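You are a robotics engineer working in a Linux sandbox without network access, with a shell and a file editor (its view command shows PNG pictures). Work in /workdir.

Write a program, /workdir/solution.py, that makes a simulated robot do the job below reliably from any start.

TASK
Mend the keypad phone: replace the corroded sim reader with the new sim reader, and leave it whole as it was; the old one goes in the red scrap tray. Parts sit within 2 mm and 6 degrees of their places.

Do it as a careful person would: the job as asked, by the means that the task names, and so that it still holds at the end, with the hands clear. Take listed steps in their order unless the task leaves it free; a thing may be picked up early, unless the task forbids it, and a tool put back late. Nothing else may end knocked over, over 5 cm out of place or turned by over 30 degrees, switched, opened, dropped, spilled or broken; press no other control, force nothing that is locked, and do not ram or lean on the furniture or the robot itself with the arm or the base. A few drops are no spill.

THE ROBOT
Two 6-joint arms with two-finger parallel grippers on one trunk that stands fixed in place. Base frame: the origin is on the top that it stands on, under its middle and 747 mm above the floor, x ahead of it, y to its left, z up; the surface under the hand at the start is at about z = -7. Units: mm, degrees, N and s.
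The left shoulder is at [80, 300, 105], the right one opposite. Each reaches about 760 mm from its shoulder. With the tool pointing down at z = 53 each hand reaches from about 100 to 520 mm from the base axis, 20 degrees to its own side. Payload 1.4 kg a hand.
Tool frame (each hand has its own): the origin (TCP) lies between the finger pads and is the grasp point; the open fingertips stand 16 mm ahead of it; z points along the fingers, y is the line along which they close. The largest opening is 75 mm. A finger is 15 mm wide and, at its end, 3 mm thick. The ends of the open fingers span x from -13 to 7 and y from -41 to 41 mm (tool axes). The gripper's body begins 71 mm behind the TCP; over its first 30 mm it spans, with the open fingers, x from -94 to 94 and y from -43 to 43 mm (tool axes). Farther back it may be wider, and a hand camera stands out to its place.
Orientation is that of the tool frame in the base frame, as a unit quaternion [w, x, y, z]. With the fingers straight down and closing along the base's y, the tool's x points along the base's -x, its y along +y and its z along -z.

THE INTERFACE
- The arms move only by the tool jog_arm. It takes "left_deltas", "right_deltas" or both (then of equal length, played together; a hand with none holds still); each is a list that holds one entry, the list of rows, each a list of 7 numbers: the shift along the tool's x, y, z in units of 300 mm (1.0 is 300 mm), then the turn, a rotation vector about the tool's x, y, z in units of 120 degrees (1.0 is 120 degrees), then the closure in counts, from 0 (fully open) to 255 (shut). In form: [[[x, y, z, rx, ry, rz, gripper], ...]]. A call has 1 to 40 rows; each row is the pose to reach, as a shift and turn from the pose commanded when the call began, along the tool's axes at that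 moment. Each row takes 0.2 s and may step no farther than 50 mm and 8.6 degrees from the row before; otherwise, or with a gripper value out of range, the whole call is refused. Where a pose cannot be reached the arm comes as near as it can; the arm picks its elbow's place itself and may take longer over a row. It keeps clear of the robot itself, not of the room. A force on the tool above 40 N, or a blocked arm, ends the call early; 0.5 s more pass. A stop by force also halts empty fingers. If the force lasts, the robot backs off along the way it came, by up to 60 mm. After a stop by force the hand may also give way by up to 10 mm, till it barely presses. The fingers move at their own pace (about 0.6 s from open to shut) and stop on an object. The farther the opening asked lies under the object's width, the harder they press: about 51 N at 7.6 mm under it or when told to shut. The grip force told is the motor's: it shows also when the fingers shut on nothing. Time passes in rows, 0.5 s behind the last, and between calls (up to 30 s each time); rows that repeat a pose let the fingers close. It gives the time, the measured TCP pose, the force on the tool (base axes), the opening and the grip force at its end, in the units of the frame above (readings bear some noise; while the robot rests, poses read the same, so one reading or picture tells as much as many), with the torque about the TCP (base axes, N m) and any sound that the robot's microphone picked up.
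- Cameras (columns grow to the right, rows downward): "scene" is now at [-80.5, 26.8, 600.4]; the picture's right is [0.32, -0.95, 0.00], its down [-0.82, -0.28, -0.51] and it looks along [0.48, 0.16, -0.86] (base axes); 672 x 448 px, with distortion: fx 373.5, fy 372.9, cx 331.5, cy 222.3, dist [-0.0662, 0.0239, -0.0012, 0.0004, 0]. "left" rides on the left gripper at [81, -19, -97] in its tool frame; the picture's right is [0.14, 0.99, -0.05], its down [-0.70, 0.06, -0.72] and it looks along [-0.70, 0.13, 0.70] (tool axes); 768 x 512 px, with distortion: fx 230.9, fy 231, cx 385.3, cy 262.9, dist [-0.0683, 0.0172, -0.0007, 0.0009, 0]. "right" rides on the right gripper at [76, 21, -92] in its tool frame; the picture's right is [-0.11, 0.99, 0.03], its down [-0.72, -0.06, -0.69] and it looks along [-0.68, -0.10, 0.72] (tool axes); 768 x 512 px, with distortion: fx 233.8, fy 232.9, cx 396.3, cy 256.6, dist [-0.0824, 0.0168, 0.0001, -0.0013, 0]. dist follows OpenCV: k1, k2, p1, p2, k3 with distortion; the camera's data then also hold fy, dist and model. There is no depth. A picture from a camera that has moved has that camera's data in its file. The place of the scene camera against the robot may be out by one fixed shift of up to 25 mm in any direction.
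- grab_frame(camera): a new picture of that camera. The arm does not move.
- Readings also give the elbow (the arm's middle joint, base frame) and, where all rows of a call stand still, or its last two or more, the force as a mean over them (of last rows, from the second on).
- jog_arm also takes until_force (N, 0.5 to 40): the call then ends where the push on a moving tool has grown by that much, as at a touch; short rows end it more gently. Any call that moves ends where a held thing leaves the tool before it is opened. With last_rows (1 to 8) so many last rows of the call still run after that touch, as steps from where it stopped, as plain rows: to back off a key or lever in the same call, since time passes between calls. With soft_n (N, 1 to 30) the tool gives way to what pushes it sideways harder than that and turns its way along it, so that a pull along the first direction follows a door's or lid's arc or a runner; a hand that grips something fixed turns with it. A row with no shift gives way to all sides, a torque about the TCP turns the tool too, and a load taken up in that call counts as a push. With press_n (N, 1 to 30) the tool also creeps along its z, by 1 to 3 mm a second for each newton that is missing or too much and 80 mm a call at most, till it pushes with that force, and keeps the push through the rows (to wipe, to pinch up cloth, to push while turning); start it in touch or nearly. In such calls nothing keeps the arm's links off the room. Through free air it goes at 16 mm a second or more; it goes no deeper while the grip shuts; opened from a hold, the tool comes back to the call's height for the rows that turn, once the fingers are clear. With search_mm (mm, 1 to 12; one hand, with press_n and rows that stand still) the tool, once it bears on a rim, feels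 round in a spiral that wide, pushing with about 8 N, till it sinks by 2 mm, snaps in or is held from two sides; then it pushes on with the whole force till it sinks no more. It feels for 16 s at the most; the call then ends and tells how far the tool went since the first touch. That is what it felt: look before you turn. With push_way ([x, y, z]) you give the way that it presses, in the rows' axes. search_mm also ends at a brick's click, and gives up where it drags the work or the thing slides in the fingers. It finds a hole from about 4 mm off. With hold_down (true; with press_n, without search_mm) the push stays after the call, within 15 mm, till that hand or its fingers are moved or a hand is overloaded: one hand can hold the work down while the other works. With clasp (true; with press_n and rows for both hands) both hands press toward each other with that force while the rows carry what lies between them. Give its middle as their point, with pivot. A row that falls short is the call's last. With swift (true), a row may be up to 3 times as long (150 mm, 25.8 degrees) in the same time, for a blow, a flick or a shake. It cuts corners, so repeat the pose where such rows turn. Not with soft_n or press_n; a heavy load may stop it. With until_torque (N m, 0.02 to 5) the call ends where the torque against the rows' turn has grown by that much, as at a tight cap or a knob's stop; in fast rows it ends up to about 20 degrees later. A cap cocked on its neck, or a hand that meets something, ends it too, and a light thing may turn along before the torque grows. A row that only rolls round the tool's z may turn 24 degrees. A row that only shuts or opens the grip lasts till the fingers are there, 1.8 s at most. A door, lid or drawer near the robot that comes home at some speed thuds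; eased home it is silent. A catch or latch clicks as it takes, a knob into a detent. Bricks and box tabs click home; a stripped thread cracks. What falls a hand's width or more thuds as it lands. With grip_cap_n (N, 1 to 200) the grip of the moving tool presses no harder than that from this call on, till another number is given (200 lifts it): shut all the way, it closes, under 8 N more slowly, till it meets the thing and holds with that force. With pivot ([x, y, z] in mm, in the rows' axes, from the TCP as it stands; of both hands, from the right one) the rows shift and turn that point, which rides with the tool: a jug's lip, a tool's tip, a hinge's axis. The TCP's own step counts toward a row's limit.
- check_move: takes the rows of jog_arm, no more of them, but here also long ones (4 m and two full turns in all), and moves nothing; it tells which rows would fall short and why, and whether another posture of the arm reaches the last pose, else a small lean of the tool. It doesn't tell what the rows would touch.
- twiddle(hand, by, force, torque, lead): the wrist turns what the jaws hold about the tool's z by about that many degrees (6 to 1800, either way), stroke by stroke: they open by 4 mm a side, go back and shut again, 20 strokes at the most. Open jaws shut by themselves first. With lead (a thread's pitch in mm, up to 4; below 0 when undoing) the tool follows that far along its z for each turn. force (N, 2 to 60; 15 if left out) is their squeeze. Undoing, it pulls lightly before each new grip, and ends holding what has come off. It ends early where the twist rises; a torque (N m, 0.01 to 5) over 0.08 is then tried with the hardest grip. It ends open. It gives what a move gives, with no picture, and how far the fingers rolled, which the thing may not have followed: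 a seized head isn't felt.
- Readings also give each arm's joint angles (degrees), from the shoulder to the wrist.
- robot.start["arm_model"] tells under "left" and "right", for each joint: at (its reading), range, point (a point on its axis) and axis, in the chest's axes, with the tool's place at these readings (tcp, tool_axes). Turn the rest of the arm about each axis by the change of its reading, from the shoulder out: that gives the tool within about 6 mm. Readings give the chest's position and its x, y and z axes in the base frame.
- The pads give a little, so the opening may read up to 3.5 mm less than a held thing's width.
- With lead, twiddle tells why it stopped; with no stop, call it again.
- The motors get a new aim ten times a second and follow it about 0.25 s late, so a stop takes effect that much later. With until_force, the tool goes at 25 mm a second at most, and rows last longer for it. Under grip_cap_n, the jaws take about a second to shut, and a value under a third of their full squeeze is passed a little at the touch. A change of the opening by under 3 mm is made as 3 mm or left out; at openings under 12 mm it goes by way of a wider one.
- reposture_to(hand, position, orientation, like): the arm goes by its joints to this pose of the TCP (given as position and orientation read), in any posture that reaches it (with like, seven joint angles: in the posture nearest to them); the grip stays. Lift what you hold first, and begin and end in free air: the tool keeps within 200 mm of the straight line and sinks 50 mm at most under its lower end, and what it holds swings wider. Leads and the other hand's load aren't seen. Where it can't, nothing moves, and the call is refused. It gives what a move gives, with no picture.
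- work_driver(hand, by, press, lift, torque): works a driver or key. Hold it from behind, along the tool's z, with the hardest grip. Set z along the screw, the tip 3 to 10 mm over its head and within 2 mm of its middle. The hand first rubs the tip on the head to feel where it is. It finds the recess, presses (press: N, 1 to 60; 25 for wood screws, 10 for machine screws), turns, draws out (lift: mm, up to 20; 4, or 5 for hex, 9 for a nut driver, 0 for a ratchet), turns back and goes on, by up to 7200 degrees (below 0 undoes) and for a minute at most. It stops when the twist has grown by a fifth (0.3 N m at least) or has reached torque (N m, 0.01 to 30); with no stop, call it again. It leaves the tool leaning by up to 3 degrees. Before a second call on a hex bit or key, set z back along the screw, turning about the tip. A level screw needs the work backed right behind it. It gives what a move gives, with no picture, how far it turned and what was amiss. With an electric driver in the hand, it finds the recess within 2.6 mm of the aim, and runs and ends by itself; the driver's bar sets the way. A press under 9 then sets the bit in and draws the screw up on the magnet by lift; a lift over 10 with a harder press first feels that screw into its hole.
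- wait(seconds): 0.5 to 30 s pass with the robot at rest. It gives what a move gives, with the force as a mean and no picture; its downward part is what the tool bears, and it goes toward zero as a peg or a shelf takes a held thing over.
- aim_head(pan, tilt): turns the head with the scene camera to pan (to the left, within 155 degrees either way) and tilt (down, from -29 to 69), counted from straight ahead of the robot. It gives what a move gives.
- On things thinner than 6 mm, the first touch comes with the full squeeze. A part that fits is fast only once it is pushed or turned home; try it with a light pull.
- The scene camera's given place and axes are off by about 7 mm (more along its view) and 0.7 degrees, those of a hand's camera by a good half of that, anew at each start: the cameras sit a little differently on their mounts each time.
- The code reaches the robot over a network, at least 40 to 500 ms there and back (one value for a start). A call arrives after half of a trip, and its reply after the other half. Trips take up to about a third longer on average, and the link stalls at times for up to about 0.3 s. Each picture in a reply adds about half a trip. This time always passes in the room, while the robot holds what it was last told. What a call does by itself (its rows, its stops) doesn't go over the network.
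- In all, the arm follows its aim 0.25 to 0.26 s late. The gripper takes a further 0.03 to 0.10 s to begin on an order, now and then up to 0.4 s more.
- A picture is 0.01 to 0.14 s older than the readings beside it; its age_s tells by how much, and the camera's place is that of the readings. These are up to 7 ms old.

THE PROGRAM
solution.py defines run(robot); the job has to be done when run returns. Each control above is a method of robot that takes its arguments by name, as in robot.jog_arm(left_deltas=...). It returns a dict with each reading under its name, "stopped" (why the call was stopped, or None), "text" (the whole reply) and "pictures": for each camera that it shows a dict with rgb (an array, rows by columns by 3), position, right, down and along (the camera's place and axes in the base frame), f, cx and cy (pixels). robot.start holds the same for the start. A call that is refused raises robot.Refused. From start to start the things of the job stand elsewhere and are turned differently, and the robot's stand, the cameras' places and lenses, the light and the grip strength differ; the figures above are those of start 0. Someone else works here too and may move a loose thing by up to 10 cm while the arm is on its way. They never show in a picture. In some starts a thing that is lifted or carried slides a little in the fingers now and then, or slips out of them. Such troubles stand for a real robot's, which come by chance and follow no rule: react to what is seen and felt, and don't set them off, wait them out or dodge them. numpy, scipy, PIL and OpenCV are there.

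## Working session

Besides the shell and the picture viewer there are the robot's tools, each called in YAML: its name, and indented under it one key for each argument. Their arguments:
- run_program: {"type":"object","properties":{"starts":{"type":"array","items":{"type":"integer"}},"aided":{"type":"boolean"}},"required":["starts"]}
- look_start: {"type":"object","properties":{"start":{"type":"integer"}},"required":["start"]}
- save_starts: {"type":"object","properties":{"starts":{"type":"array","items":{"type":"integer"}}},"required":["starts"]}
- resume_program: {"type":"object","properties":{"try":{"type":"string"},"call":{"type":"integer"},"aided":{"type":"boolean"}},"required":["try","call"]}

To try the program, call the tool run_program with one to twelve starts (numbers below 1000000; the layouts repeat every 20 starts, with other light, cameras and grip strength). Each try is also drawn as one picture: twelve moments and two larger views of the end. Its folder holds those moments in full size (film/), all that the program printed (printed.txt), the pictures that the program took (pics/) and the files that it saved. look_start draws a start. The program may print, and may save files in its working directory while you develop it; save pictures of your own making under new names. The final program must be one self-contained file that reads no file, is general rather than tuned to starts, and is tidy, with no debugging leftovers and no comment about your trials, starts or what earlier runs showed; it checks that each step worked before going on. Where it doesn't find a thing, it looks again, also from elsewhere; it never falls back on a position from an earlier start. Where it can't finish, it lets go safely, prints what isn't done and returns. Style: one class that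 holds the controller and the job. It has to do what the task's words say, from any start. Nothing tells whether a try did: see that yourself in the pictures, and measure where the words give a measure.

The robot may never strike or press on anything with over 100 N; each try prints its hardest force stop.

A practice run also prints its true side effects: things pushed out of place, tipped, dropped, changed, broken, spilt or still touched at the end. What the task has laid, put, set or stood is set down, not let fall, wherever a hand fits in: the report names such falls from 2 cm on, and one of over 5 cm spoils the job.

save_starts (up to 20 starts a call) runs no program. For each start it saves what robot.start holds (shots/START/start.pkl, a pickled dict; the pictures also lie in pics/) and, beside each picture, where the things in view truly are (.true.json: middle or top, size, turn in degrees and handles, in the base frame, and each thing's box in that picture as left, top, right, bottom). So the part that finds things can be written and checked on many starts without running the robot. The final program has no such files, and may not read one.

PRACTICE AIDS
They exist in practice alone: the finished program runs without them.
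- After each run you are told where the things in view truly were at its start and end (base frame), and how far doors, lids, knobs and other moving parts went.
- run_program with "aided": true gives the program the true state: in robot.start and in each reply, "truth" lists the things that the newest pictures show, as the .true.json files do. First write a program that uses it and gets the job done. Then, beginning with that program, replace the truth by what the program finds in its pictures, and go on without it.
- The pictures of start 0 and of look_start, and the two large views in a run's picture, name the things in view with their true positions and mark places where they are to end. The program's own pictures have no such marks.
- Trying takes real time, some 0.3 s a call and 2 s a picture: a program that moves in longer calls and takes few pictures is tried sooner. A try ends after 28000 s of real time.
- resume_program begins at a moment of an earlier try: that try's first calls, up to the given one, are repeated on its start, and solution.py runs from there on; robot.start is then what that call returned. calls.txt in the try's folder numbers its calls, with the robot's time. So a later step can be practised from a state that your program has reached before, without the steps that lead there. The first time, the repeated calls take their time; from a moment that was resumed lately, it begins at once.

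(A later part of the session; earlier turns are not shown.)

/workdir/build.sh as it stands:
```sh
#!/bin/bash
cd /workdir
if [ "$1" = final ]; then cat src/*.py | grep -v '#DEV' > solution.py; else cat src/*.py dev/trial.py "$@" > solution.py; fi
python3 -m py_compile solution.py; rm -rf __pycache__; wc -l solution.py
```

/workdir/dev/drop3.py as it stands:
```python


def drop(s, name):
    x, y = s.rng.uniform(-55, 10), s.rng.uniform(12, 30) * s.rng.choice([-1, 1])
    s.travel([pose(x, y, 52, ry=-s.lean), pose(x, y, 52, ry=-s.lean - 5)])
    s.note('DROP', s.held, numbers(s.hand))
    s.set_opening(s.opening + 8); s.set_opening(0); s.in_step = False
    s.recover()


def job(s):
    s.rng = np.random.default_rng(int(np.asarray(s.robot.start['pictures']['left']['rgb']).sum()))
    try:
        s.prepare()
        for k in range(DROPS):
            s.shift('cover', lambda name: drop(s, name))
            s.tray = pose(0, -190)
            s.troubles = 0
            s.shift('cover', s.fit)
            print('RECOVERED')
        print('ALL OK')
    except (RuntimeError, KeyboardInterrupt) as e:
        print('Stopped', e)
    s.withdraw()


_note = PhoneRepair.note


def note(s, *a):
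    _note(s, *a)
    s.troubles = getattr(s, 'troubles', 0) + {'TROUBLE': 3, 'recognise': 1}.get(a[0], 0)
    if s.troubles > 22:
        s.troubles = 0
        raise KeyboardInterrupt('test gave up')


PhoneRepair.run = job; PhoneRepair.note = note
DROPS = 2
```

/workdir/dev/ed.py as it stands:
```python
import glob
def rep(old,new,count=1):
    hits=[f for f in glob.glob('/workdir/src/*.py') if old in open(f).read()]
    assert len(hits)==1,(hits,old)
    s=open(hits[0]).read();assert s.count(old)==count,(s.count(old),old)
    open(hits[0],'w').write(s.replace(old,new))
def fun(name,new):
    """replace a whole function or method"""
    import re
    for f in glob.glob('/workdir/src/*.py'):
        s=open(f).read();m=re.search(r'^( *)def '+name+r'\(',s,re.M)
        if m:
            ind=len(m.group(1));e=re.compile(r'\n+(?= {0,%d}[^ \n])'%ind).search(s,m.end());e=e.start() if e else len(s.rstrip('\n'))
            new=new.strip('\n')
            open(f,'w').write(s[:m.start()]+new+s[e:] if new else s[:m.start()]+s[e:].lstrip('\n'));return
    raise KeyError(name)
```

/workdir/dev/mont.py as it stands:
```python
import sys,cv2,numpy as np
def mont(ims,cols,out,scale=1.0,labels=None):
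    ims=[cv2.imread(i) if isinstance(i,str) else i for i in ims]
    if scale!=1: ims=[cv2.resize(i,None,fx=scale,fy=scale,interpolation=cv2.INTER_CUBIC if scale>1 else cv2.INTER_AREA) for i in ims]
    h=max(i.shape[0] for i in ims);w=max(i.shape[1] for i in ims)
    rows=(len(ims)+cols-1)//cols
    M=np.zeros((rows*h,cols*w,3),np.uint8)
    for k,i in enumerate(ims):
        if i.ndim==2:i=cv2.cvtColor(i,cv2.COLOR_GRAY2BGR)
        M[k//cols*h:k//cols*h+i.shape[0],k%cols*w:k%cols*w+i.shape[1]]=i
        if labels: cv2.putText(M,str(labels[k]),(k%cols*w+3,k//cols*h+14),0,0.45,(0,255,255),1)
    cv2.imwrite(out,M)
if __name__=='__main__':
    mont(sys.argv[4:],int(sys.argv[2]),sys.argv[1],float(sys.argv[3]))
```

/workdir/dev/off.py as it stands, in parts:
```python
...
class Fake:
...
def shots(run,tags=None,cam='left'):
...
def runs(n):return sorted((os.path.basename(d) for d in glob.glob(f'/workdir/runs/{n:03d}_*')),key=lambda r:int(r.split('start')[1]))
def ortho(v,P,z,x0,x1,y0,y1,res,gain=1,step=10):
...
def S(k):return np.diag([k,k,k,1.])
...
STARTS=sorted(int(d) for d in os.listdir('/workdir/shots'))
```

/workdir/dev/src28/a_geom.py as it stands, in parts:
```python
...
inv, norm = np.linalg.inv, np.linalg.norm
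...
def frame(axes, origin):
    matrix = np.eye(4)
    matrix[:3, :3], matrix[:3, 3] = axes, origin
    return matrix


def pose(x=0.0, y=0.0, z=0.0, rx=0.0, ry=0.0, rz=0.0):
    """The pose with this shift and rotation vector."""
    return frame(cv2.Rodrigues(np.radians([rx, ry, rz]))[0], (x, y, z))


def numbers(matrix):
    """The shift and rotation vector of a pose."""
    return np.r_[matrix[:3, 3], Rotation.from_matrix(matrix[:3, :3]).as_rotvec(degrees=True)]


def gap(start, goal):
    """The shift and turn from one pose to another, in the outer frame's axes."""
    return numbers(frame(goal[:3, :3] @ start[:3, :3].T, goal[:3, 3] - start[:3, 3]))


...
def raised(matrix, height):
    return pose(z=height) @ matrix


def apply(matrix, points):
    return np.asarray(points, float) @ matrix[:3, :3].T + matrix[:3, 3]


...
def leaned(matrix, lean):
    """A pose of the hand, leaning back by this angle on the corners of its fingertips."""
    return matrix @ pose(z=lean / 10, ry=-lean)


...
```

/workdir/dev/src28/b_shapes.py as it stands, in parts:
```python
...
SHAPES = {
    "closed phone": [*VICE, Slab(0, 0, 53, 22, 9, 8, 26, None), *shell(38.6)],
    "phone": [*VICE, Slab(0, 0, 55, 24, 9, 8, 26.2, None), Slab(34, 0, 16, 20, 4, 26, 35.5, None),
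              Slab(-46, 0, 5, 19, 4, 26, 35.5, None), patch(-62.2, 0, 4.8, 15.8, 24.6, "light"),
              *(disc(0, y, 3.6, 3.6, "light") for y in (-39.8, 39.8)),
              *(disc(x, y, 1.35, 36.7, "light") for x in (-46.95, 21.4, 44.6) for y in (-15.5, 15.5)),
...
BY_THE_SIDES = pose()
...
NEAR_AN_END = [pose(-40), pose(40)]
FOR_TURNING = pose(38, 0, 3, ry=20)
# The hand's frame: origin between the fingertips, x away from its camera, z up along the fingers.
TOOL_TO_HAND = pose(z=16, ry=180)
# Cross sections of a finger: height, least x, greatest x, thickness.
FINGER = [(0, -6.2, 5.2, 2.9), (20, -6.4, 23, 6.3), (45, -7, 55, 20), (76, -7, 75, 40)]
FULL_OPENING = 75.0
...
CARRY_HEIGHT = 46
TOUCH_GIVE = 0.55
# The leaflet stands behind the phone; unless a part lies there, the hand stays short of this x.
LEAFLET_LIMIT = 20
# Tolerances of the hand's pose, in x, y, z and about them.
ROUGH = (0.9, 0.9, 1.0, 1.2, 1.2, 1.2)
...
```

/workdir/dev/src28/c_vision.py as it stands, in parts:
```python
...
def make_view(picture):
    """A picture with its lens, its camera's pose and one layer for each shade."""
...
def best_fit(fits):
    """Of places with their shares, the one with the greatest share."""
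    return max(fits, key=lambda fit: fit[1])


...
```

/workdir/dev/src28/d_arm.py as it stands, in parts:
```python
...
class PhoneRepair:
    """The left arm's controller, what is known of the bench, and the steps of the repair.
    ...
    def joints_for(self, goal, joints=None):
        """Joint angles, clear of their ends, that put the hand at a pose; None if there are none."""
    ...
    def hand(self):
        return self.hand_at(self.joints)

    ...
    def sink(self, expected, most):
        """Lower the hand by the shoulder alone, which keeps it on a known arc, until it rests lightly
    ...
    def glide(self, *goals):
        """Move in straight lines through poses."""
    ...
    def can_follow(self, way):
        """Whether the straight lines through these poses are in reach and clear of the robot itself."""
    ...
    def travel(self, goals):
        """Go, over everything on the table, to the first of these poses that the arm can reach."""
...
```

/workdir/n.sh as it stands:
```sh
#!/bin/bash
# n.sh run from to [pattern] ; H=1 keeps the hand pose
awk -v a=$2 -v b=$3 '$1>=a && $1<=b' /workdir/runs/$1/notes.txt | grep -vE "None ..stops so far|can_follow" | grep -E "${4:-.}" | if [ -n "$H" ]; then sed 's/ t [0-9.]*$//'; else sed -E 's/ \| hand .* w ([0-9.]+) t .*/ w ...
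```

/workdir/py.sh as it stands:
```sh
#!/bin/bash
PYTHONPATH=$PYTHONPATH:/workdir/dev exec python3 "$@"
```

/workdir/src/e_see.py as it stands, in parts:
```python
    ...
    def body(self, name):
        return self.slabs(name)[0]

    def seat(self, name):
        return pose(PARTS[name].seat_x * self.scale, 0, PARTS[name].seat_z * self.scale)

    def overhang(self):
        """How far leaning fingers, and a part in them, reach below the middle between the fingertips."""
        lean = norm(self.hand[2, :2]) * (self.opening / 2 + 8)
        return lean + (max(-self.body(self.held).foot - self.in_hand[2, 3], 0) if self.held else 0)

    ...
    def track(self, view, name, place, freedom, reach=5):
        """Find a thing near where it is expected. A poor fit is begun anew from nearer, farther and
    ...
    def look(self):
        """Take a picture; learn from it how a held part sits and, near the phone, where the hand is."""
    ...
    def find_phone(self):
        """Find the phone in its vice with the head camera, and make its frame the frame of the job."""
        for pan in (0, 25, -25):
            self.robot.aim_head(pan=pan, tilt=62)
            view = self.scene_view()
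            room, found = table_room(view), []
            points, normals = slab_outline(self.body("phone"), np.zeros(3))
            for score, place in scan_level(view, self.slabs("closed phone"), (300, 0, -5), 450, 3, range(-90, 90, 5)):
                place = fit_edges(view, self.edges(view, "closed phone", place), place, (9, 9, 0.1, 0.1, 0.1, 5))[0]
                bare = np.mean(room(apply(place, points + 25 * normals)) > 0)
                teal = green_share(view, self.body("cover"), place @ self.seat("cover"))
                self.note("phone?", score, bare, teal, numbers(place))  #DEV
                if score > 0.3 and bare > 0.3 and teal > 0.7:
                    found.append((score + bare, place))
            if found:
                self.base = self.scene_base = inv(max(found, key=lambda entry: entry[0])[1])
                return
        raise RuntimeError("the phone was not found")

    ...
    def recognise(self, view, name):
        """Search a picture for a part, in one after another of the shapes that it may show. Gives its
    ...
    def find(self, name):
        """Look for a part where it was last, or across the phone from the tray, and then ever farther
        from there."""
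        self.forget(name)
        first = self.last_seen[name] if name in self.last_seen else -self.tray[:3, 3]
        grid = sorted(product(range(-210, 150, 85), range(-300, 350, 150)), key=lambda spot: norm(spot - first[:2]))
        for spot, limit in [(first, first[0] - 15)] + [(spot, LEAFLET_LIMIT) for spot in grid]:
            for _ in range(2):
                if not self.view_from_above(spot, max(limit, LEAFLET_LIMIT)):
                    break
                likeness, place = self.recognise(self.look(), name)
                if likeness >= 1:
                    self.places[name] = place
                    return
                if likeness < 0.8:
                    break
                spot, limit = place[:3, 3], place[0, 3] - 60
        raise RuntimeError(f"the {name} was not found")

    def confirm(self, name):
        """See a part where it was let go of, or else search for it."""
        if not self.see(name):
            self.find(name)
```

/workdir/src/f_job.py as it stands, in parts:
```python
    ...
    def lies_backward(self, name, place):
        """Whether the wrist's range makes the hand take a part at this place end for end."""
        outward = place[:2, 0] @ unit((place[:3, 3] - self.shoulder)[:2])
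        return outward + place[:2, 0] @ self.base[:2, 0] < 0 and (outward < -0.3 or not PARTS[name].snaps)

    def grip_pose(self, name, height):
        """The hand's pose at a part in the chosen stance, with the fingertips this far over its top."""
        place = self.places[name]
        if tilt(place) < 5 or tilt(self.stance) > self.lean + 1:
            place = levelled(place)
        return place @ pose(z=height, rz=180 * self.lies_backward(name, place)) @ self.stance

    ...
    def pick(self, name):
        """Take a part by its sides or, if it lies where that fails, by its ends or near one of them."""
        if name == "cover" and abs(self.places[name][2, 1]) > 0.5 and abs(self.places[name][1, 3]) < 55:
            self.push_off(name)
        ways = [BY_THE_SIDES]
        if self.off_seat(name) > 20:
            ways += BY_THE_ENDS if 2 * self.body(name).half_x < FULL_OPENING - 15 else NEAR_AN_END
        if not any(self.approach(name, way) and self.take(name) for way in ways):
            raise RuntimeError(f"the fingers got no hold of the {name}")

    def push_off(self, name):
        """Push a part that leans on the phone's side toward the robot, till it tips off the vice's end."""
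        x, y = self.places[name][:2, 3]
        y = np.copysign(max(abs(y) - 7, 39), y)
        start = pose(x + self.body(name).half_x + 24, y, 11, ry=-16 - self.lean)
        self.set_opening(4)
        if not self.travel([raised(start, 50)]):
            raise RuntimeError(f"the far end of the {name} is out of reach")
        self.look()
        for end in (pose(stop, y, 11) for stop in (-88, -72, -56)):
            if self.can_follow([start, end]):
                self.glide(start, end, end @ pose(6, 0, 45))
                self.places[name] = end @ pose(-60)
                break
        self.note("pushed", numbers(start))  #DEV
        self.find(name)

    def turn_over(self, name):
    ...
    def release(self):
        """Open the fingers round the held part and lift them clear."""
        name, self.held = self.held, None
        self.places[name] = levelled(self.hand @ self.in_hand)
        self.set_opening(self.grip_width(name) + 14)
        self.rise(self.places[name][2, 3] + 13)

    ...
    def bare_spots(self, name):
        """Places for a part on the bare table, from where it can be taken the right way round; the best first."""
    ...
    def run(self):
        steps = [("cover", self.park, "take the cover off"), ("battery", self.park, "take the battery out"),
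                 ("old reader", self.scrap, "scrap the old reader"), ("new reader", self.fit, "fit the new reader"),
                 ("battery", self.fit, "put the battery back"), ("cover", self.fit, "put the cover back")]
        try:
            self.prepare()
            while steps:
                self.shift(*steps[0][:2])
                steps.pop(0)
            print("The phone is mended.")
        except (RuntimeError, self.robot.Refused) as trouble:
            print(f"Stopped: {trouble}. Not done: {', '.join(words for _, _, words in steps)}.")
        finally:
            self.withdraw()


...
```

```bash
cd /workdir && for s in 268 277 265; do ./n.sh 029_start$s 0 999 "parked|leant|stood" | sed -E 's/shift.*\/([a-z_]+) None/\1/' | awk '{k=$2} k!=p || k=="parked"{print} {p=k}' | cut -c1-80 | head -9; done; cat > dev/t1.py <<'E'
from off import *
seen=set()
for r in runs(28)+runs(23):
    k=int(r.split('start')[1])%20
    if k in seen or k not in(8,9,14,13,17,10,15,5,6):continue
    js=shots(r,'bare_spots',cam='scene')
    seen.add(k);j=js[0];j.shapes={n:n for n in SHAPES}
    end=j.body('cover').half_x;length=end+38
    arc=[pose(end,z=-6,ry=-a)@pose(z=length,ry=a-l) for a,l in ((-4,65),(20,62),(54,20),(82.5,0))]
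    later=[raised(FOR_TURNING,60),raised(arc[0],18),*arc[1:]];W=[]
    for n,P in enumerate(j.bare_spots('cover')):
        w=apply(P@FOR_TURNING,(0,0,200))[0]
        if n%2 or w>190 or apply(inv(j.base)@P,(-40,0,0))[0]<70:continue
        q=j.joints
        for p in later:
            q=j.joints_for(P@p,q)
            if q is None:break
        else:W.append(w)
    print(k,[(l,int((np.array(W)<l).sum())) for l in (60,90,110,130,150,190)],flush=True)
E
./py.sh dev/t1.py
```

```text
236 parked [47.57 250.17 10.87 0.65 1.60 0.28] w48.20
242 ! glide ['the left forearm leant on something, up to 15 N']
292 stood  w48.00
353 parked [46.56 241.58 10.74 1.19 1.08 -0.04] w48.20
362 ! step_joints ['the left forearm leant on something, up to 4 N']
397 stood  w48.20
442 parked [-199.33 -39.27 16.91 0.73 -0.09 0.63] w48.30
599 parked [47.86 237.79 11.86 0.63 2.01 -0.00] w48.60
608 ! step_joints ['the left forearm leant on something, up to 4 N']
99 parked [-178.54 -7.45 8.66 0.72 -2.15 -29.57] w46.20
116 stood  w46.20
156 parked [-167.38 -6.89 11.89 1.79 -0.14 0.85] w46.50
350 parked [-178.19 -5.09 12.13 2.65 1.13 -29.75] w46.20
369 stood  w46.20
412 parked [-167.02 -8.45 11.56 1.97 -0.05 -0.48] w46.50
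101 parked [-159.08 102.17 11.18 0.58 -0.78 -29.66] w45.20
122 stood  w45.60
164 parked [-156.95 82.69 12.40 1.29 -0.46 1.05] w46.00
295 parked [-160.13 100.59 11.27 0.26 -0.59 -29.86] w45.20
319 stood  w45.60
361 parked [-158.33 81.06 12.29 1.39 -0.40 0.74] w46.00
5 [(60, 23), (90, 23), (110, 23), (130, 23), (150, 23), (190, 23)]
6 [(60, 8), (90, 8), (110, 8), (130, 8), (150, 8), (190, 8)]
8 [(60, 1), (90, 5), (110, 12), (130, 22), (150, 41), (190, 47)]
9 [(60, 0), (90, 0), (110, 11), (130, 37), (150, 52), (190, 75)]
10 [(60, 3), (90, 3), (110, 6), (130, 10), (150, 16), (190, 22)]
13 [(60, 1), (90, 1), (110, 1), (130, 1), (150, 1), (190, 1)]
15 [(60, 7), (90, 7), (110, 7), (130, 15), (150, 36), (190, 83)]
17 [(60, 1), (90, 2), (110, 2), (130, 2), (150, 2), (190, 2)]
14 [(60, 51), (90, 57), (110, 57), (130, 57), (150, 57), (190, 57)]
```

```bash
cd /workdir && cat > dev/p30.py <<'E'
from ed import *
fun("park",'''
    def parking_spots(self, name, later):
        """Bare spots where the hand has some play and can go through the later poses, counted from the spot."""
        for play in (15, 4):
            for spot in self.bare_spots(name):
                way = [spot @ point for point in (pose(30, 0, 30), pose(-play, play), pose(-play, -play), *later)]
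                if all(apply(point, WRIST)[0] < WRIST_LIMIT for point in way) and self.can_follow(way):
                    yield spot

    def park(self, name, later=()):
        """Lay the held part on a bare piece of the table, chosen while the arm is over the phone."""
        if norm(self.hand[:2, 3]) > 60:
            self.travel([leaned(pose(z=CARRY_HEIGHT + self.overhang()), self.lean)])
        if not self.travel(raised(spot, 8 - self.body(name).foot) @ inv(self.in_hand)
                           for spot in self.parking_spots(name, later)):
            raise RuntimeError(f"there is no room to lay the {name} down")
        self.look()
        if not self.sink(6, 40):
            raise RuntimeError("the table is not where it seemed")
        self.note("parked", numbers(self.hand @ self.in_hand))  #DEV
        self.release()
        self.confirm(name)
''')
rep('''# The leaflet stands behind the phone; unless a part lies there, the hand stays short of this x.
LEAFLET_LIMIT = 20
''','''# The leaflet stands behind the phone; unless a part lies there, hand and wrist stay short of these x.
LEAFLET_LIMIT = 20
WRIST_LIMIT = 110
''')
rep('''TOOL_TO_HAND = pose(z=16, ry=180)
''','''TOOL_TO_HAND = pose(z=16, ry=180)
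WRIST = (0, 0, 200)
''')
E
./py.sh dev/p30.py; sed -i 's/LEAFLET_LIMIT/HAND_LIMIT/g' src/*.py; ./build.sh dev/drop3.py
```

```text
1637 solution.py
```

run_program:
  starts: [268,288,289,249]
  aided: true

```text
start 268: the program ran to its end; ended at 496 s after 319 calls; force stops 0; side effects: none; picture: runs/030_start268/film.png
truly, at the start (base frame, mm): new sim reader middle [236.0, 86.0, 17.0], turned -55.0 degrees; teal back cover middle [302.0, -21.0, 32.0], turned -81.0 degrees; scrap top [278.0, -128.0, 3.0], turned -179.0 degrees; red scrap tray middle [278.0, -128.0, 11.0], turned -179.0 degrees; leaflet middle [508.0, 50.0, 125.0], turned -92.0 degrees; spares rest middle [209.0, 126.0, 7.0], turned -55.0 degrees
truly, at the end (base frame, mm): new sim reader middle [235.0, 86.0, 17.0], turned -56.0 degrees; teal back cover middle [302.0, -21.0, 32.0], turned -81.0 degrees; scrap top [277.0, -129.0, 3.0], turned -179.0 degrees; red scrap tray middle [277.0, -129.0, 11.0], turned -179.0 degrees; spares rest middle [208.0, 126.0, 7.0], turned -56.0 degrees; leaflet middle [508.0, 50.0, 125.0], turned -92.0 degrees
Trying the cover again: the cover does not sit in its seat.
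RECOVERED
RECOVERED
ALL OK

start 288: the program ran to its end; ended at 274 s after 142 calls; force stops 0; side effects: none; picture: runs/030_start288/film.png
truly, at the start (base frame, mm): new sim reader middle [236.0, 86.0, 17.0], turned -55.0 degrees; teal back cover middle [302.0, -21.0, 32.0], turned -81.0 degrees; scrap top [278.0, -128.0, 3.0], turned -179.0 degrees; red scrap tray middle [278.0, -128.0, 11.0], turned -179.0 degrees; leaflet middle [508.0, 50.0, 125.0], turned -92.0 degrees; spares rest middle [209.0, 126.0, 7.0], turned -55.0 degrees
truly, at the end (base frame, mm): new sim reader middle [236.0, 86.0, 17.0], turned -55.0 degrees; white battery middle [288.0, -23.0, 34.0], turned -81.0 degrees; teal back cover middle [261.0, -85.0, 22.0], turned 93.0 degrees; scrap top [276.0, -139.0, 3.0], turned -177.0 degrees; red scrap tray middle [276.0, -139.0, 11.0], turned -177.0 degrees; spares rest middle [209.0, 126.0, 7.0], turned -55.0 degrees; leaflet middle [508.0, 50.0, 125.0], turned -92.0 degrees
Trying the cover again: the cover can't be made out.
Stopped test gave up

start 289: the program ran to its end; ended at 309 s after 167 calls; force stops 0; side effects: none; picture: runs/030_start289/film.png
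truly, at the start (base frame, mm): new sim reader middle [169.0, 89.0, 14.0], turned -62.0 degrees; teal back cover middle [305.0, -40.0, 29.0], turned -77.0 degrees; scrap top [359.0, -227.0, 1.0], turned -72.0 degrees; red scrap tray middle [359.0, -227.0, 9.0], turned -72.0 degrees; leaflet middle [563.0, 68.0, 129.0], turned -79.0 degrees; spares rest middle [147.0, 130.0, 5.0], turned -62.0 degrees
truly, at the end (base frame, mm): new sim reader middle [169.0, 89.0, 14.0], turned -62.0 degrees; white battery middle [292.0, -43.0, 31.0], turned -77.0 degrees; teal back cover middle [282.0, -79.0, 19.0], turned -87.0 degrees; scrap top [359.0, -227.0, 1.0], turned -72.0 degrees; red scrap tray middle [359.0, -227.0, 9.0], turned -72.0 degrees; spares rest middle [147.0, 130.0, 5.0], turned -62.0 degrees; leaflet middle [563.0, 68.0, 129.0], turned -79.0 degrees
RECOVERED
Trying the cover again: the far end of the cover is out of reach.
Trying the cover again: the far end of the cover is out of reach.
Trying the cover again: the far end of the cover is out of reach.
Trying the cover again: the far end of the cover is out of reach.
Trying the cover again: the far end of the cover is out of reach.
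Trying the cover again: the far end of the cover is out of reach.
Stopped the far end of the cover is out of reach

start 249: the program ran to its end; ended at 464 s after 315 calls; force stops 0; side effects: none; picture: runs/030_start249/film.png
truly, at the start (base frame, mm): new sim reader middle [169.0, 89.0, 14.0], turned -62.0 degrees; teal back cover middle [305.0, -40.0, 29.0], turned -77.0 degrees; scrap top [359.0, -227.0, 1.0], turned -72.0 degrees; red scrap tray middle [359.0, -227.0, 9.0], turned -72.0 degrees; leaflet middle [563.0, 68.0, 129.0], turned -79.0 degrees; spares rest middle [147.0, 130.0, 5.0], turned -62.0 degrees
truly, at the end (base frame, mm): new sim reader middle [169.0, 89.0, 14.0], turned -62.0 degrees; white battery middle [292.0, -43.0, 31.0], turned -77.0 degrees; teal back cover middle [284.0, -82.0, 19.0], turned -82.0 degrees; scrap top [359.0, -227.0, 1.0], turned -72.0 degrees; red scrap tray middle [359.0, -227.0, 9.0], turned -72.0 degrees; spares rest middle [147.0, 130.0, 5.0], turned -62.0 degrees; leaflet middle [563.0, 68.0, 129.0], turned -79.0 degrees
Trying the cover again: the cover lay hollow side up.
Trying the cover again: the cover lay awkwardly and was first laid on the bare table.
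RECOVERED
Trying the cover again: the far end of the cover is out of reach.
Trying the cover again: the far end of the cover is out of reach.
Trying the cover again: the far end of the cover is out of reach.
Trying the cover again: the far end of the cover is out of reach.
Trying the cover again: the far end of the cover is out of reach.
Trying the cover again: the far end of the cover is out of reach.
Stopped test gave up
```

```bash
cd /workdir && cat > dev/p31.py <<'E'
from ed import *
fun("push_off",'''
    def push_off(self, name):
        """Push a part that leans on the phone's side toward the robot, till it tips off the vice's end."""
        x, y = self.places[name][:2, 3]
        x, y = x + self.body(name).half_x + 24, np.copysign(max(abs(y) - 7, 39), y)
        if not self.travel(pose(x, y, 61, ry=-lean - self.lean) for lean in (16, 24, 32)):
            raise RuntimeError(f"the far end of the {name} is out of reach")
        self.look()
        start = frame(self.hand[:3, :3], (x, y, 11))
        for end in (pose(stop, y, 11) for stop in (-88, -72, -56)):
            if self.can_follow([start, end]):
                self.glide(start, end, end @ pose(6, 0, 45))
                self.places[name] = end @ pose(-60)
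                break
        self.note("pushed", numbers(start))  #DEV
        self.find(name)
''')
E
./py.sh dev/p31.py; ./build.sh dev/drop3.py; cat > dev/t1.py <<'E'
from off import *
for r in ('030_start289','030_start249','025_start274'):
    j=shots(r,'find/look')[-1]
    print(r,j.lean,[[int(j.joints_for(pose(x,-39,61,ry=-l-j.lean)) is not None) for l in (16,24,32,40)] for x in (40,60,80,100)])
E
./py.sh dev/t1.py
```

```text
1636 solution.py
030_start289 0 [[1, 1, 1, 1], [1, 1, 1, 1], [0, 1, 1, 1], [0, 1, 1, 1]]
030_start249 0 [[1, 1, 1, 1], [1, 1, 1, 1], [0, 1, 1, 1], [0, 1, 1, 1]]
025_start274 3 [[1, 1, 1, 1], [1, 1, 1, 1], [1, 1, 1, 1], [0, 1, 1, 1]]
```

run_program:
  starts: [289,249]
  aided: true

```text
start 289: the program ran to its end; ended at 1463 s after 791 calls; force stops 0; side effects: none; picture: runs/031_start289/film.png
truly, at the start (base frame, mm): new sim reader middle [169.0, 89.0, 14.0], turned -62.0 degrees; teal back cover middle [305.0, -40.0, 29.0], turned -77.0 degrees; scrap top [359.0, -227.0, 1.0], turned -72.0 degrees; red scrap tray middle [359.0, -227.0, 9.0], turned -72.0 degrees; leaflet middle [563.0, 68.0, 129.0], turned -79.0 degrees; spares rest middle [147.0, 130.0, 5.0], turned -62.0 degrees
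truly, at the end (base frame, mm): new sim reader middle [169.0, 89.0, 14.0], turned -62.0 degrees; teal back cover middle [305.0, -40.0, 29.0], turned -77.0 degrees; scrap top [359.0, -227.0, 1.0], turned -72.0 degrees; red scrap tray middle [359.0, -227.0, 9.0], turned -72.0 degrees; spares rest middle [147.0, 130.0, 5.0], turned -62.0 degrees; leaflet middle [563.0, 68.0, 129.0], turned -79.0 degrees
Trying the cover again: the cover lay hollow side up.
Trying the cover again: the cover lay awkwardly and was first laid on the bare table.
RECOVERED
Trying the cover again: the fingers got no hold of the cover.
Trying the cover again: the fingers got no hold of the cover.
Trying the cover again: the cover lay hollow side up.
Trying the cover again: the cover lay awkwardly and was first laid on the bare table.
RECOVERED
ALL OK

start 249: the program ran to its end; ended at 475 s after 323 calls; force stops 0; side effects: none; picture: runs/031_start249/film.png
truly, at the start (base frame, mm): new sim reader middle [169.0, 89.0, 14.0], turned -62.0 degrees; teal back cover middle [305.0, -40.0, 29.0], turned -77.0 degrees; scrap top [359.0, -227.0, 1.0], turned -72.0 degrees; red scrap tray middle [359.0, -227.0, 9.0], turned -72.0 degrees; leaflet middle [563.0, 68.0, 129.0], turned -79.0 degrees; spares rest middle [147.0, 130.0, 5.0], turned -62.0 degrees
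truly, at the end (base frame, mm): new sim reader middle [169.0, 89.0, 14.0], turned -62.0 degrees; white battery middle [292.0, -43.0, 31.0], turned -77.0 degrees; teal back cover middle [302.0, -138.0, 3.0], turned 110.0 degrees; scrap top [359.0, -227.0, 1.0], turned -72.0 degrees; red scrap tray middle [359.0, -227.0, 9.0], turned -72.0 degrees; spares rest middle [147.0, 130.0, 5.0], turned -62.0 degrees; leaflet middle [563.0, 68.0, 129.0], turned -79.0 degrees
Trying the cover again: the cover lay hollow side up.
Trying the cover again: the cover lay awkwardly and was first laid on the bare table.
RECOVERED
Trying the cover again: the fingers got no hold of the cover.
Trying the cover again: the fingers got no hold of the cover.
Trying the cover again: the fingers got no hold of the cover.
Trying the cover again: the fingers got no hold of the cover.
Trying the cover again: the fingers got no hold of the cover.
Trying the cover again: the fingers got no hold of the cover.
Stopped test gave up
```

```bash
cd /workdir; n=$(grep "DROP" runs/031_start249/notes.txt | tail -1 | cut -d' ' -f1); H=1 ./n.sh 031_start249 $n 999 "DROP|TROUBLE|recog|top|hold|pushed|see|!" | sed -E 's/ F \[.*//' | cut -c1-170 | head -9; cat > dev/t1.py <<'E'
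from off import *
j=shots('031_start249','find/look')[-1]
l,p=j.recognise(j.look(),'cover');j.places['cover']=p;print(l,j.shapes['cover'],numbers(p),j.lies_backward('cover',p))
for way in [BY_THE_SIDES]+NEAR_AN_END:
    for lean in (0,2,16,28,40):
        j.stance=leaned(way,lean);g=j.grip_pose('cover',14)
        print(way[0,3],lean,j.joints_for(g),j.joints_for(raised(g,25)) is not None)
E
./py.sh dev/t1.py
```

```text
278 DROP cover [-33.60 -24.77 51.19 -0.14 -0.13 -0.23] | hand [-33.60 -24.77 51.19 -0.14 -0.13 -0.23]
291 recognise cover [0.65] [-39.77 -95.08 11.34 -0.17 1.21 -173.15] | hand [-93.29 -25.99 62.48 -0.21 -11.23 0.08]
291 recognise upturned cover [0.93] [-22.95 -95.50 14.69 17.32 1.66 6.51] | hand [-93.29 -25.99 62.48 -0.21 -11.23 0.08]
295 recognise cover [1.13] [-26.04 -94.29 11.35 0.06 -0.24 6.78] | hand [-73.77 -59.58 61.93 -3.26 -10.69 -34.89]
298 TROUBLE cover the fingers got no hold of the cover | hand [-73.90 -59.22 62.02 -3.20 -10.64 -34.90]
302 TROUBLE cover the fingers got no hold of the cover | hand [-73.90 -59.22 62.02 -3.20 -10.64 -34.90]
306 TROUBLE cover the fingers got no hold of the cover | hand [-73.90 -59.22 62.02 -3.20 -10.64 -34.90]
310 TROUBLE cover the fingers got no hold of the cover | hand [-73.90 -59.22 62.02 -3.20 -10.64 -34.90]
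314 TROUBLE cover the fingers got no hold of the cover | hand [-73.90 -59.22 62.02 -3.20 -10.64 -34.90]
1.1268228015908086 cover [-26.04 -94.29  11.35   0.06  -0.24   6.78] False
0.0 0 None False
0.0 2 None False
0.0 16 None False
0.0 28 None False
0.0 40 None False
-40.0 0 None False
-40.0 2 None False
-40.0 16 None False
-40.0 28 None False
-40.0 40 None False
40.0 0 None False
40.0 2 None False
40.0 16 None False
40.0 28 None False
40.0 40 [ 64.62  58.16  39.41  81.07 128.51  84.66] False
```

```bash
cd /workdir && rm -rf dev/src31 && cp -r src dev/src31 && ./build.sh final && ./py.sh dev/lint.py | head -4 | cut -c1-100; awk 'length>120{print FILENAME":"FNR": "length}' solution.py; grep -nE "DEV|self\.note|open\(|pickle|truth|trial" solution.py
```

```text
1523 solution.py
unused __init__
set only set() undefined set()
no docstring ['frame', 'raised', 'apply', 'heading', 'levelled', 'tilt', 'unit', 'patch', 'disc', 'c
328:        def misses(trial):
329:            pixels = project(view, apply(to_camera @ trial, edges.points))
```

run_program:
  starts: [600,601,602,603,604,605,606,607,608,609,610,612]

```text
start 600: the program ran to its end; ended at 384 s after 283 calls; force stops 0; side effects: none; picture: runs/032_start600/film.png
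truly, at the start (base frame, mm): new sim reader middle [251.0, 226.0, 10.0], turned -65.0 degrees; teal back cover middle [303.0, 101.0, 26.0], turned -83.0 degrees; scrap top [335.0, -83.0, -3.0], turned -83.0 degrees; spares rest middle [231.0, 267.0, 0.0], turned -65.0 degrees; red scrap tray middle [335.0, -83.0, 5.0], turned -83.0 degrees; leaflet middle [589.0, 5.0, 136.0], turned -82.0 degrees
truly, at the end (base frame, mm): teal back cover middle [303.0, 101.0, 26.0], turned -83.0 degrees; corroded sim reader middle [327.0, -76.0, -1.0], turned -61.0 degrees; scrap top [335.0, -83.0, -3.0], turned -83.0 degrees; red scrap tray middle [335.0, -83.0, 5.0], turned -83.0 degrees; spares rest middle [231.0, 267.0, 0.0], turned -65.0 degrees; leaflet middle [589.0, 5.0, 136.0], turned -82.0 degrees; power bank lid middle [418.0, -797.0, 10.0], turned -83.0 degrees; lid rest middle [418.0, -797.0, 0.0], turned -83.0 degrees; purple cell middle [288.0, -837.0, 29.0], turned -82.0 degrees
The phone is mended.

start 601: the program ran to its end; ended at 439 s after 304 calls; force stops 0; side effects: none; picture: runs/032_start601/film.png
truly, at the start (base frame, mm): new sim reader middle [253.0, 248.0, 11.0], turned -115.0 degrees; teal back cover middle [296.0, 79.0, 25.0], turned -101.0 degrees; scrap top [270.0, -122.0, -3.0], turned -100.0 degrees; spares rest middle [273.0, 292.0, 1.0], turned -115.0 degrees; red scrap tray middle [270.0, -122.0, 5.0], turned -100.0 degrees; leaflet middle [527.0, 70.0, 123.0], turned -99.0 degrees
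truly, at the end (base frame, mm): teal back cover middle [296.0, 79.0, 25.0], turned -101.0 degrees; corroded sim reader middle [264.0, -111.0, -1.0], turned -91.0 degrees; scrap top [270.0, -122.0, -3.0], turned -100.0 degrees; leaflet middle [527.0, 70.0, 123.0], turned -99.0 degrees; red scrap tray middle [270.0, -122.0, 5.0], turned -100.0 degrees; spares rest middle [273.0, 292.0, 1.0], turned -115.0 degrees; lid rest middle [123.0, -810.0, 0.0], turned -101.0 degrees
The phone is mended.

start 602: the program ran to its end; ended at 575 s after 332 calls; force stops 0; side effects: none; picture: runs/032_start602/film.png
truly, at the start (base frame, mm): new sim reader middle [357.0, 164.0, 14.0], turned -109.0 degrees; teal back cover middle [333.0, 27.0, 31.0], turned -89.0 degrees; scrap top [347.0, -166.0, 2.0], turned -74.0 degrees; spares rest middle [371.0, 206.0, 5.0], turned -109.0 degrees; red scrap tray middle [347.0, -166.0, 10.0], turned -74.0 degrees; leaflet middle [599.0, 82.0, 123.0], turned -100.0 degrees
truly, at the end (base frame, mm): teal back cover middle [333.0, 27.0, 31.0], turned -89.0 degrees; corroded sim reader middle [346.0, -159.0, 4.0], turned -60.0 degrees; scrap top [347.0, -166.0, 2.0], turned -74.0 degrees; spares rest middle [371.0, 206.0, 5.0], turned -109.0 degrees; red scrap tray middle [347.0, -166.0, 10.0], turned -74.0 degrees; leaflet middle [599.0, 82.0, 123.0], turned -100.0 degrees
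The phone is mended.

start 603: the program ran to its end; ended at 439 s after 305 calls; force stops 0; side effects: none; picture: runs/032_start603/film.png
truly, at the start (base frame, mm): new sim reader middle [320.0, 186.0, 12.0], turned -81.0 degrees; teal back cover middle [242.0, 7.0, 26.0], turned -97.0 degrees; scrap top [230.0, -178.0, -2.0], turned -99.0 degrees; spares rest middle [313.0, 229.0, 2.0], turned -81.0 degrees; leaflet middle [505.0, -76.0, 134.0], turned -96.0 degrees; red scrap tray middle [230.0, -178.0, 7.0], turned -99.0 degrees
truly, at the end (base frame, mm): teal back cover middle [242.0, 7.0, 26.0], turned -97.0 degrees; corroded sim reader middle [231.0, -165.0, 0.0], turned -61.0 degrees; scrap top [230.0, -178.0, -2.0], turned -99.0 degrees; red scrap tray middle [230.0, -178.0, 7.0], turned -99.0 degrees; spares rest middle [313.0, 229.0, 2.0], turned -81.0 degrees; leaflet middle [505.0, -76.0, 134.0], turned -96.0 degrees
The phone is mended.

start 604: the program ran to its end; ended at 470 s after 312 calls; force stops 0; side effects: none; picture: runs/032_start604/film.png
truly, at the start (base frame, mm): new sim reader middle [307.0, 210.0, 17.0], turned -87.0 degrees; teal back cover middle [284.0, 14.0, 32.0], turned -120.0 degrees; scrap top [192.0, -140.0, 2.0], turned -120.0 degrees; spares rest middle [305.0, 256.0, 6.0], turned -87.0 degrees; red scrap tray middle [192.0, -140.0, 11.0], turned -120.0 degrees; leaflet middle [534.0, 4.0, 125.0], turned -119.0 degrees
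truly, at the end (base frame, mm): teal back cover middle [284.0, 14.0, 32.0], turned -120.0 degrees; corroded sim reader middle [193.0, -126.0, 4.0], turned -91.0 degrees; scrap top [192.0, -140.0, 2.0], turned -120.0 degrees; red scrap tray middle [192.0, -140.0, 11.0], turned -120.0 degrees; leaflet middle [534.0, 4.0, 125.0], turned -119.0 degrees; spares rest middle [305.0, 256.0, 6.0], turned -87.0 degrees
The phone is mended.

start 605: the program ran to its end; ended at 412 s after 287 calls; force stops 0; side effects: none; picture: runs/032_start605/film.png
truly, at the start (base frame, mm): new sim reader middle [265.0, 133.0, 10.0], turned -45.0 degrees; teal back cover middle [319.0, -7.0, 25.0], turned -79.0 degrees; scrap top [364.0, -193.0, -3.0], turned -84.0 degrees; red scrap tray middle [364.0, -193.0, 6.0], turned -84.0 degrees; spares rest middle [235.0, 163.0, 1.0], turned -45.0 degrees; leaflet middle [512.0, 89.0, 116.0], turned -68.0 degrees
truly, at the end (base frame, mm): teal back cover middle [319.0, -7.0, 25.0], turned -79.0 degrees; corroded sim reader middle [361.0, -180.0, -1.0], turned -61.0 degrees; scrap top [363.0, -193.0, -3.0], turned -84.0 degrees; leaflet middle [512.0, 89.0, 116.0], turned -68.0 degrees; red scrap tray middle [363.0, -193.0, 6.0], turned -84.0 degrees; spares rest middle [235.0, 163.0, 1.0], turned -45.0 degrees
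The phone is mended.

start 606: the program ran to its end; ended at 445 s after 333 calls; force stops 0; side effects: none; picture: runs/032_start606/film.png
truly, at the start (base frame, mm): teal back cover middle [222.0, 214.0, 25.0], turned -88.0 degrees; scrap top [241.0, 23.0, -3.0], turned -81.0 degrees; leaflet middle [478.0, 215.0, 125.0], turned -90.0 degrees; red scrap tray middle [241.0, 23.0, 5.0], turned -81.0 degrees; spares rest middle [219.0, 439.0, 1.0], turned -100.0 degrees; lid rest middle [260.0, -690.0, 1.0], turned -88.0 degrees
truly, at the end (base frame, mm): teal back cover middle [222.0, 214.0, 25.0], turned -88.0 degrees; corroded sim reader middle [234.0, 36.0, -1.0], turned -91.0 degrees; scrap top [241.0, 23.0, -3.0], turned -81.0 degrees; red scrap tray middle [241.0, 23.0, 5.0], turned -81.0 degrees; leaflet middle [478.0, 215.0, 125.0], turned -90.0 degrees; spares rest middle [219.0, 439.0, 1.0], turned -100.0 degrees; power bank lid middle [260.0, -690.0, 11.0], turned -88.0 degrees; lid rest middle [260.0, -690.0, 1.0], turned -88.0 degrees; purple cell middle [127.0, -715.0, 30.0], turned -88.0 degrees; cell stand middle [103.0, -788.0, 2.0], turned -88.0 degrees; silver sleeve middle [265.0, -840.0, 31.0], turned -88.0 degrees
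The phone is mended.

start 607: the program ran to its end; ended at 401 s after 294 calls; force stops 0; side effects: none; picture: runs/032_start607/film.png
truly, at the start (base frame, mm): new sim reader middle [200.0, 187.0, 10.0], turned -114.0 degrees; teal back cover middle [321.0, 34.0, 26.0], turned -90.0 degrees; scrap top [333.0, -148.0, -4.0], turned -97.0 degrees; red scrap tray middle [333.0, -148.0, 4.0], turned -97.0 degrees; spares rest middle [218.0, 228.0, 0.0], turned -114.0 degrees; leaflet middle [562.0, -101.0, 117.0], turned -81.0 degrees
truly, at the end (base frame, mm): teal back cover middle [321.0, 34.0, 26.0], turned -90.0 degrees; corroded sim reader middle [333.0, -140.0, -2.0], turned -90.0 degrees; scrap top [333.0, -148.0, -4.0], turned -97.0 degrees; red scrap tray middle [333.0, -148.0, 4.0], turned -97.0 degrees; spares rest middle [218.0, 228.0, 0.0], turned -114.0 degrees; leaflet middle [562.0, -101.0, 117.0], turned -81.0 degrees
The phone is mended.

start 608: the program ran to its end; ended at 424 s after 308 calls; force stops 0; side effects: none; picture: runs/032_start608/film.png
truly, at the start (base frame, mm): new sim reader middle [236.0, 86.0, 17.0], turned -55.0 degrees; teal back cover middle [302.0, -21.0, 32.0], turned -81.0 degrees; scrap top [278.0, -128.0, 3.0], turned -179.0 degrees; red scrap tray middle [278.0, -128.0, 11.0], turned -179.0 degrees; leaflet middle [508.0, 50.0, 125.0], turned -92.0 degrees; spares rest middle [209.0, 126.0, 7.0], turned -55.0 degrees
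truly, at the end (base frame, mm): teal back cover middle [302.0, -21.0, 32.0], turned -82.0 degrees; corroded sim reader middle [275.0, -118.0, 5.0], turned -61.0 degrees; scrap top [278.0, -128.0, 3.0], turned -179.0 degrees; red scrap tray middle [278.0, -128.0, 11.0], turned -179.0 degrees; spares rest middle [209.0, 126.0, 7.0], turned -55.0 degrees; leaflet middle [508.0, 50.0, 125.0], turned -92.0 degrees
The phone is mended.

start 609: the program ran to its end; ended at 402 s after 291 calls; force stops 0; side effects: none; picture: runs/032_start609/film.png
truly, at the start (base frame, mm): new sim reader middle [169.0, 89.0, 14.0], turned -62.0 degrees; teal back cover middle [305.0, -40.0, 29.0], turned -77.0 degrees; scrap top [359.0, -227.0, 1.0], turned -72.0 degrees; red scrap tray middle [359.0, -227.0, 9.0], turned -72.0 degrees; leaflet middle [563.0, 68.0, 129.0], turned -79.0 degrees; spares rest middle [147.0, 130.0, 5.0], turned -62.0 degrees
truly, at the end (base frame, mm): teal back cover middle [305.0, -40.0, 29.0], turned -77.0 degrees; corroded sim reader middle [356.0, -213.0, 3.0], turned -61.0 degrees; scrap top [359.0, -227.0, 1.0], turned -72.0 degrees; red scrap tray middle [359.0, -227.0, 9.0], turned -72.0 degrees; spares rest middle [147.0, 130.0, 5.0], turned -62.0 degrees; leaflet middle [563.0, 68.0, 129.0], turned -79.0 degrees
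The phone is mended.

start 610: the program ran to its end; ended at 560 s after 336 calls; force stops 0; side effects: none; picture: runs/032_start610/film.png
truly, at the start (base frame, mm): new sim reader middle [180.0, 87.0, 13.0], turned -111.0 degrees; teal back cover middle [314.0, -25.0, 29.0], turned -78.0 degrees; scrap top [355.0, -200.0, -1.0], turned -77.0 degrees; red scrap tray middle [355.0, -200.0, 8.0], turned -77.0 degrees; leaflet middle [521.0, -43.0, 129.0], turned -83.0 degrees; spares rest middle [197.0, 132.0, 3.0], turned -111.0 degrees
truly, at the end (base frame, mm): teal back cover middle [314.0, -25.0, 29.0], turned -78.0 degrees; corroded sim reader middle [350.0, -188.0, 1.0], turned -61.0 degrees; scrap top [355.0, -200.0, -1.0], turned -77.0 degrees; leaflet middle [521.0, -43.0, 129.0], turned -83.0 degrees; red scrap tray middle [355.0, -200.0, 8.0], turned -77.0 degrees; spares rest middle [197.0, 132.0, 3.0], turned -111.0 degrees
The phone is mended.

start 612: the program ran to its end; ended at 457 s after 282 calls; force stops 0; side effects: none; picture: runs/032_start612/film.png
truly, at the start (base frame, mm): new sim reader middle [263.0, 142.0, 9.0], turned -92.0 degrees; teal back cover middle [307.0, -3.0, 25.0], turned -76.0 degrees; scrap top [365.0, -181.0, -6.0], turned -63.0 degrees; red scrap tray middle [365.0, -181.0, 2.0], turned -63.0 degrees; spares rest middle [265.0, 184.0, -1.0], turned -92.0 degrees; leaflet middle [575.0, 50.0, 114.0], turned -80.0 degrees
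truly, at the end (base frame, mm): teal back cover middle [307.0, -3.0, 25.0], turned -76.0 degrees; corroded sim reader middle [359.0, -168.0, -4.0], turned -60.0 degrees; scrap top [365.0, -181.0, -6.0], turned -63.0 degrees; red scrap tray middle [365.0, -181.0, 2.0], turned -63.0 degrees; spares rest middle [265.0, 184.0, -1.0], turned -92.0 degrees; leaflet middle [575.0, 50.0, 114.0], turned -80.0 degrees
The phone is mended.
```

```bash
cd /workdir && ls runs/032_start600 runs/032_start600/pics | head -16; ls runs/032_start600/pics/*.png | wc -l; tail -22 runs/032_start600/calls.txt | cut -c1-150; f=$(ls runs/032_start600/pics/*left*.json | tail -1); head -c 600 $f
```

```text
runs/032_start600:
calls.txt
film
film.png
pics
printed.txt
solution.py

runs/032_start600/pics:
000_left.json
000_left.png
000_right.json
000_right.png
000_scene.json
000_scene.png
010_scene.json
72
262 358.1 s jog_arm
263 358.2 s grab_frame
264 360.8 s jog_arm
265 363.3 s jog_arm
266 363.4 s grab_frame
267 365.2 s jog_arm
268 366.4 s jog_arm
269 367.6 s jog_arm
270 367.7 s grab_frame
271 369.1 s jog_arm
272 370.3 s jog_arm
273 371.6 s jog_arm
274 372.8 s jog_arm
275 374.2 s jog_arm
276 374.3 s grab_frame
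277 375.9 s jog_arm
278 377.7 s jog_arm
279 379.2 s jog_arm
280 379.3 s check_move
281 381.7 s jog_arm
282 381.8 s grab_frame
283 384.3 s jog_arm
{"position": [223.0, 74.4, 152.8], "right": [-0.3256, 0.9441, -0.0528], "down": [0.6615, 0.2673, 0.7007], "along": [0.6756, 0.1932, -0.7116], "f": 251.0, "cx": 379.9, "cy": 253.4, "fy": 252.0, "dist": [-0.0978, 0.0327, -0.0005, 0.0012, 0], "model": "radial", "age_s": 0.12}
```

```bash
cd /workdir && cat > dev/chkf.py <<'E'
"""check sheet from the saved pictures of a final build: old reader / new reader / battery / cover"""
from off import *
cols=[]
def load(f):
    d=json.load(open(f));d['rgb']=cv2.imread(f[:-4]+'png')[...,::-1];return make_view(d)
for r in runs(int(sys.argv[1])):
    k=int(r.split('start')[1])%20;st,T=start([n for n in STARTS if n%20==k][0]);c=T['teal back cover']
    turn=[v for q,v in c.items() if q.startswith('turn')][0];P=pose(*(np.array(c['middle'])-(0,0,32.5)),rz=turn+90)
    j=PhoneRepair(Fake(st));groups=[[]]
    for f in sorted(glob.glob(f'runs/{r}/pics/*_left.json')):
        d=json.load(open(f));tip=np.array(d['position'])+140*np.array(d['along'])
        if norm(tip[:2]-P[:2,3])<60:groups[-1].append(f)
        elif groups[-1]:groups.append([])
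    groups=[g for g in groups if len(g)>2];col=[];grey=[]
    for f,name,z in ((groups[1][0],'phone',36.6),(groups[2][0],'phone',31),(groups[-3][-2],'phone',31),(groups[-2][-1],'phone',36.6),(groups[-1][-1],'closed phone',38.6)):
        v=load(f);v.camera=inv(P)@v.camera
        def fit(sc):
            j.scale=sc;return (*best_fit(j.track(v,name,pose(z=h),(12,12,12,4,4,4),14) for h in (-8,4)),sc)
        p,s,sc=best_fit(fit(x) for x in ((.96,1,1.03) if not grey else (j.scale,)));j.scale=sc
        grey.append(cv2.cvtColor(ortho(v,p@S(sc),z,-36,10,-13,13,8,step=0),cv2.COLOR_BGR2GRAY).astype(np.float32))
        if len(grey)==3:
            v2=SimpleNamespace(**{**vars(v),'camera':inv(p)@v.camera});q,qs=j.track(v2,'new reader',j.seat('new reader'),(5,5,.3,.5,.5,5));rd=gap(j.seat('new reader'),q)[[0,1,5]].round(1)
        if len(grey)>1:col.append(ortho(v,p@S(sc)@pose(rz=-90),z,-32,32,*((-40,14) if z==31 else (-62,62)),2.4,1.3,step=0))
    try:
        W=np.eye(2,3,dtype=np.float32);cc,W=cv2.findTransformECC(grey[0],grey[3],W,cv2.MOTION_EUCLIDEAN,(3,200,1e-6),None,5);m=np.array([*np.array(grey[0].shape[::-1])/2,1]);bt=np.r_[(W@m-m[:2])/8,np.degrees(W[1,0])].round(1)
    except cv2.error:cc,bt=0,None
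    print(r[9:],'reader',rd,'%.2f'%qs,'battery',bt,'%.2f'%cc,flush=True)
    cv2.putText(col[0],r[9:],(3,14),0,.5,(0,255,255));cols.append(np.vstack(col))
cv2.imwrite('v/a.png',np.hstack(cols))
E
./py.sh dev/chkf.py 32
```

```text
Traceback (most recent call last):
  File "/workdir/dev/chkf.py", line 8, in <module>
    turn=[v for q,v in c.items() if q.startswith('turn')][0];P=pose(*(np.array(c['middle'])-(0,0,32.5)),rz=turn+90)
         ~~~~~~~~~~~~~~~~~~~~~~~~~~~~~~~~~~~~~~~~~~~~~~~~^^^
IndexError: list index out of range
```

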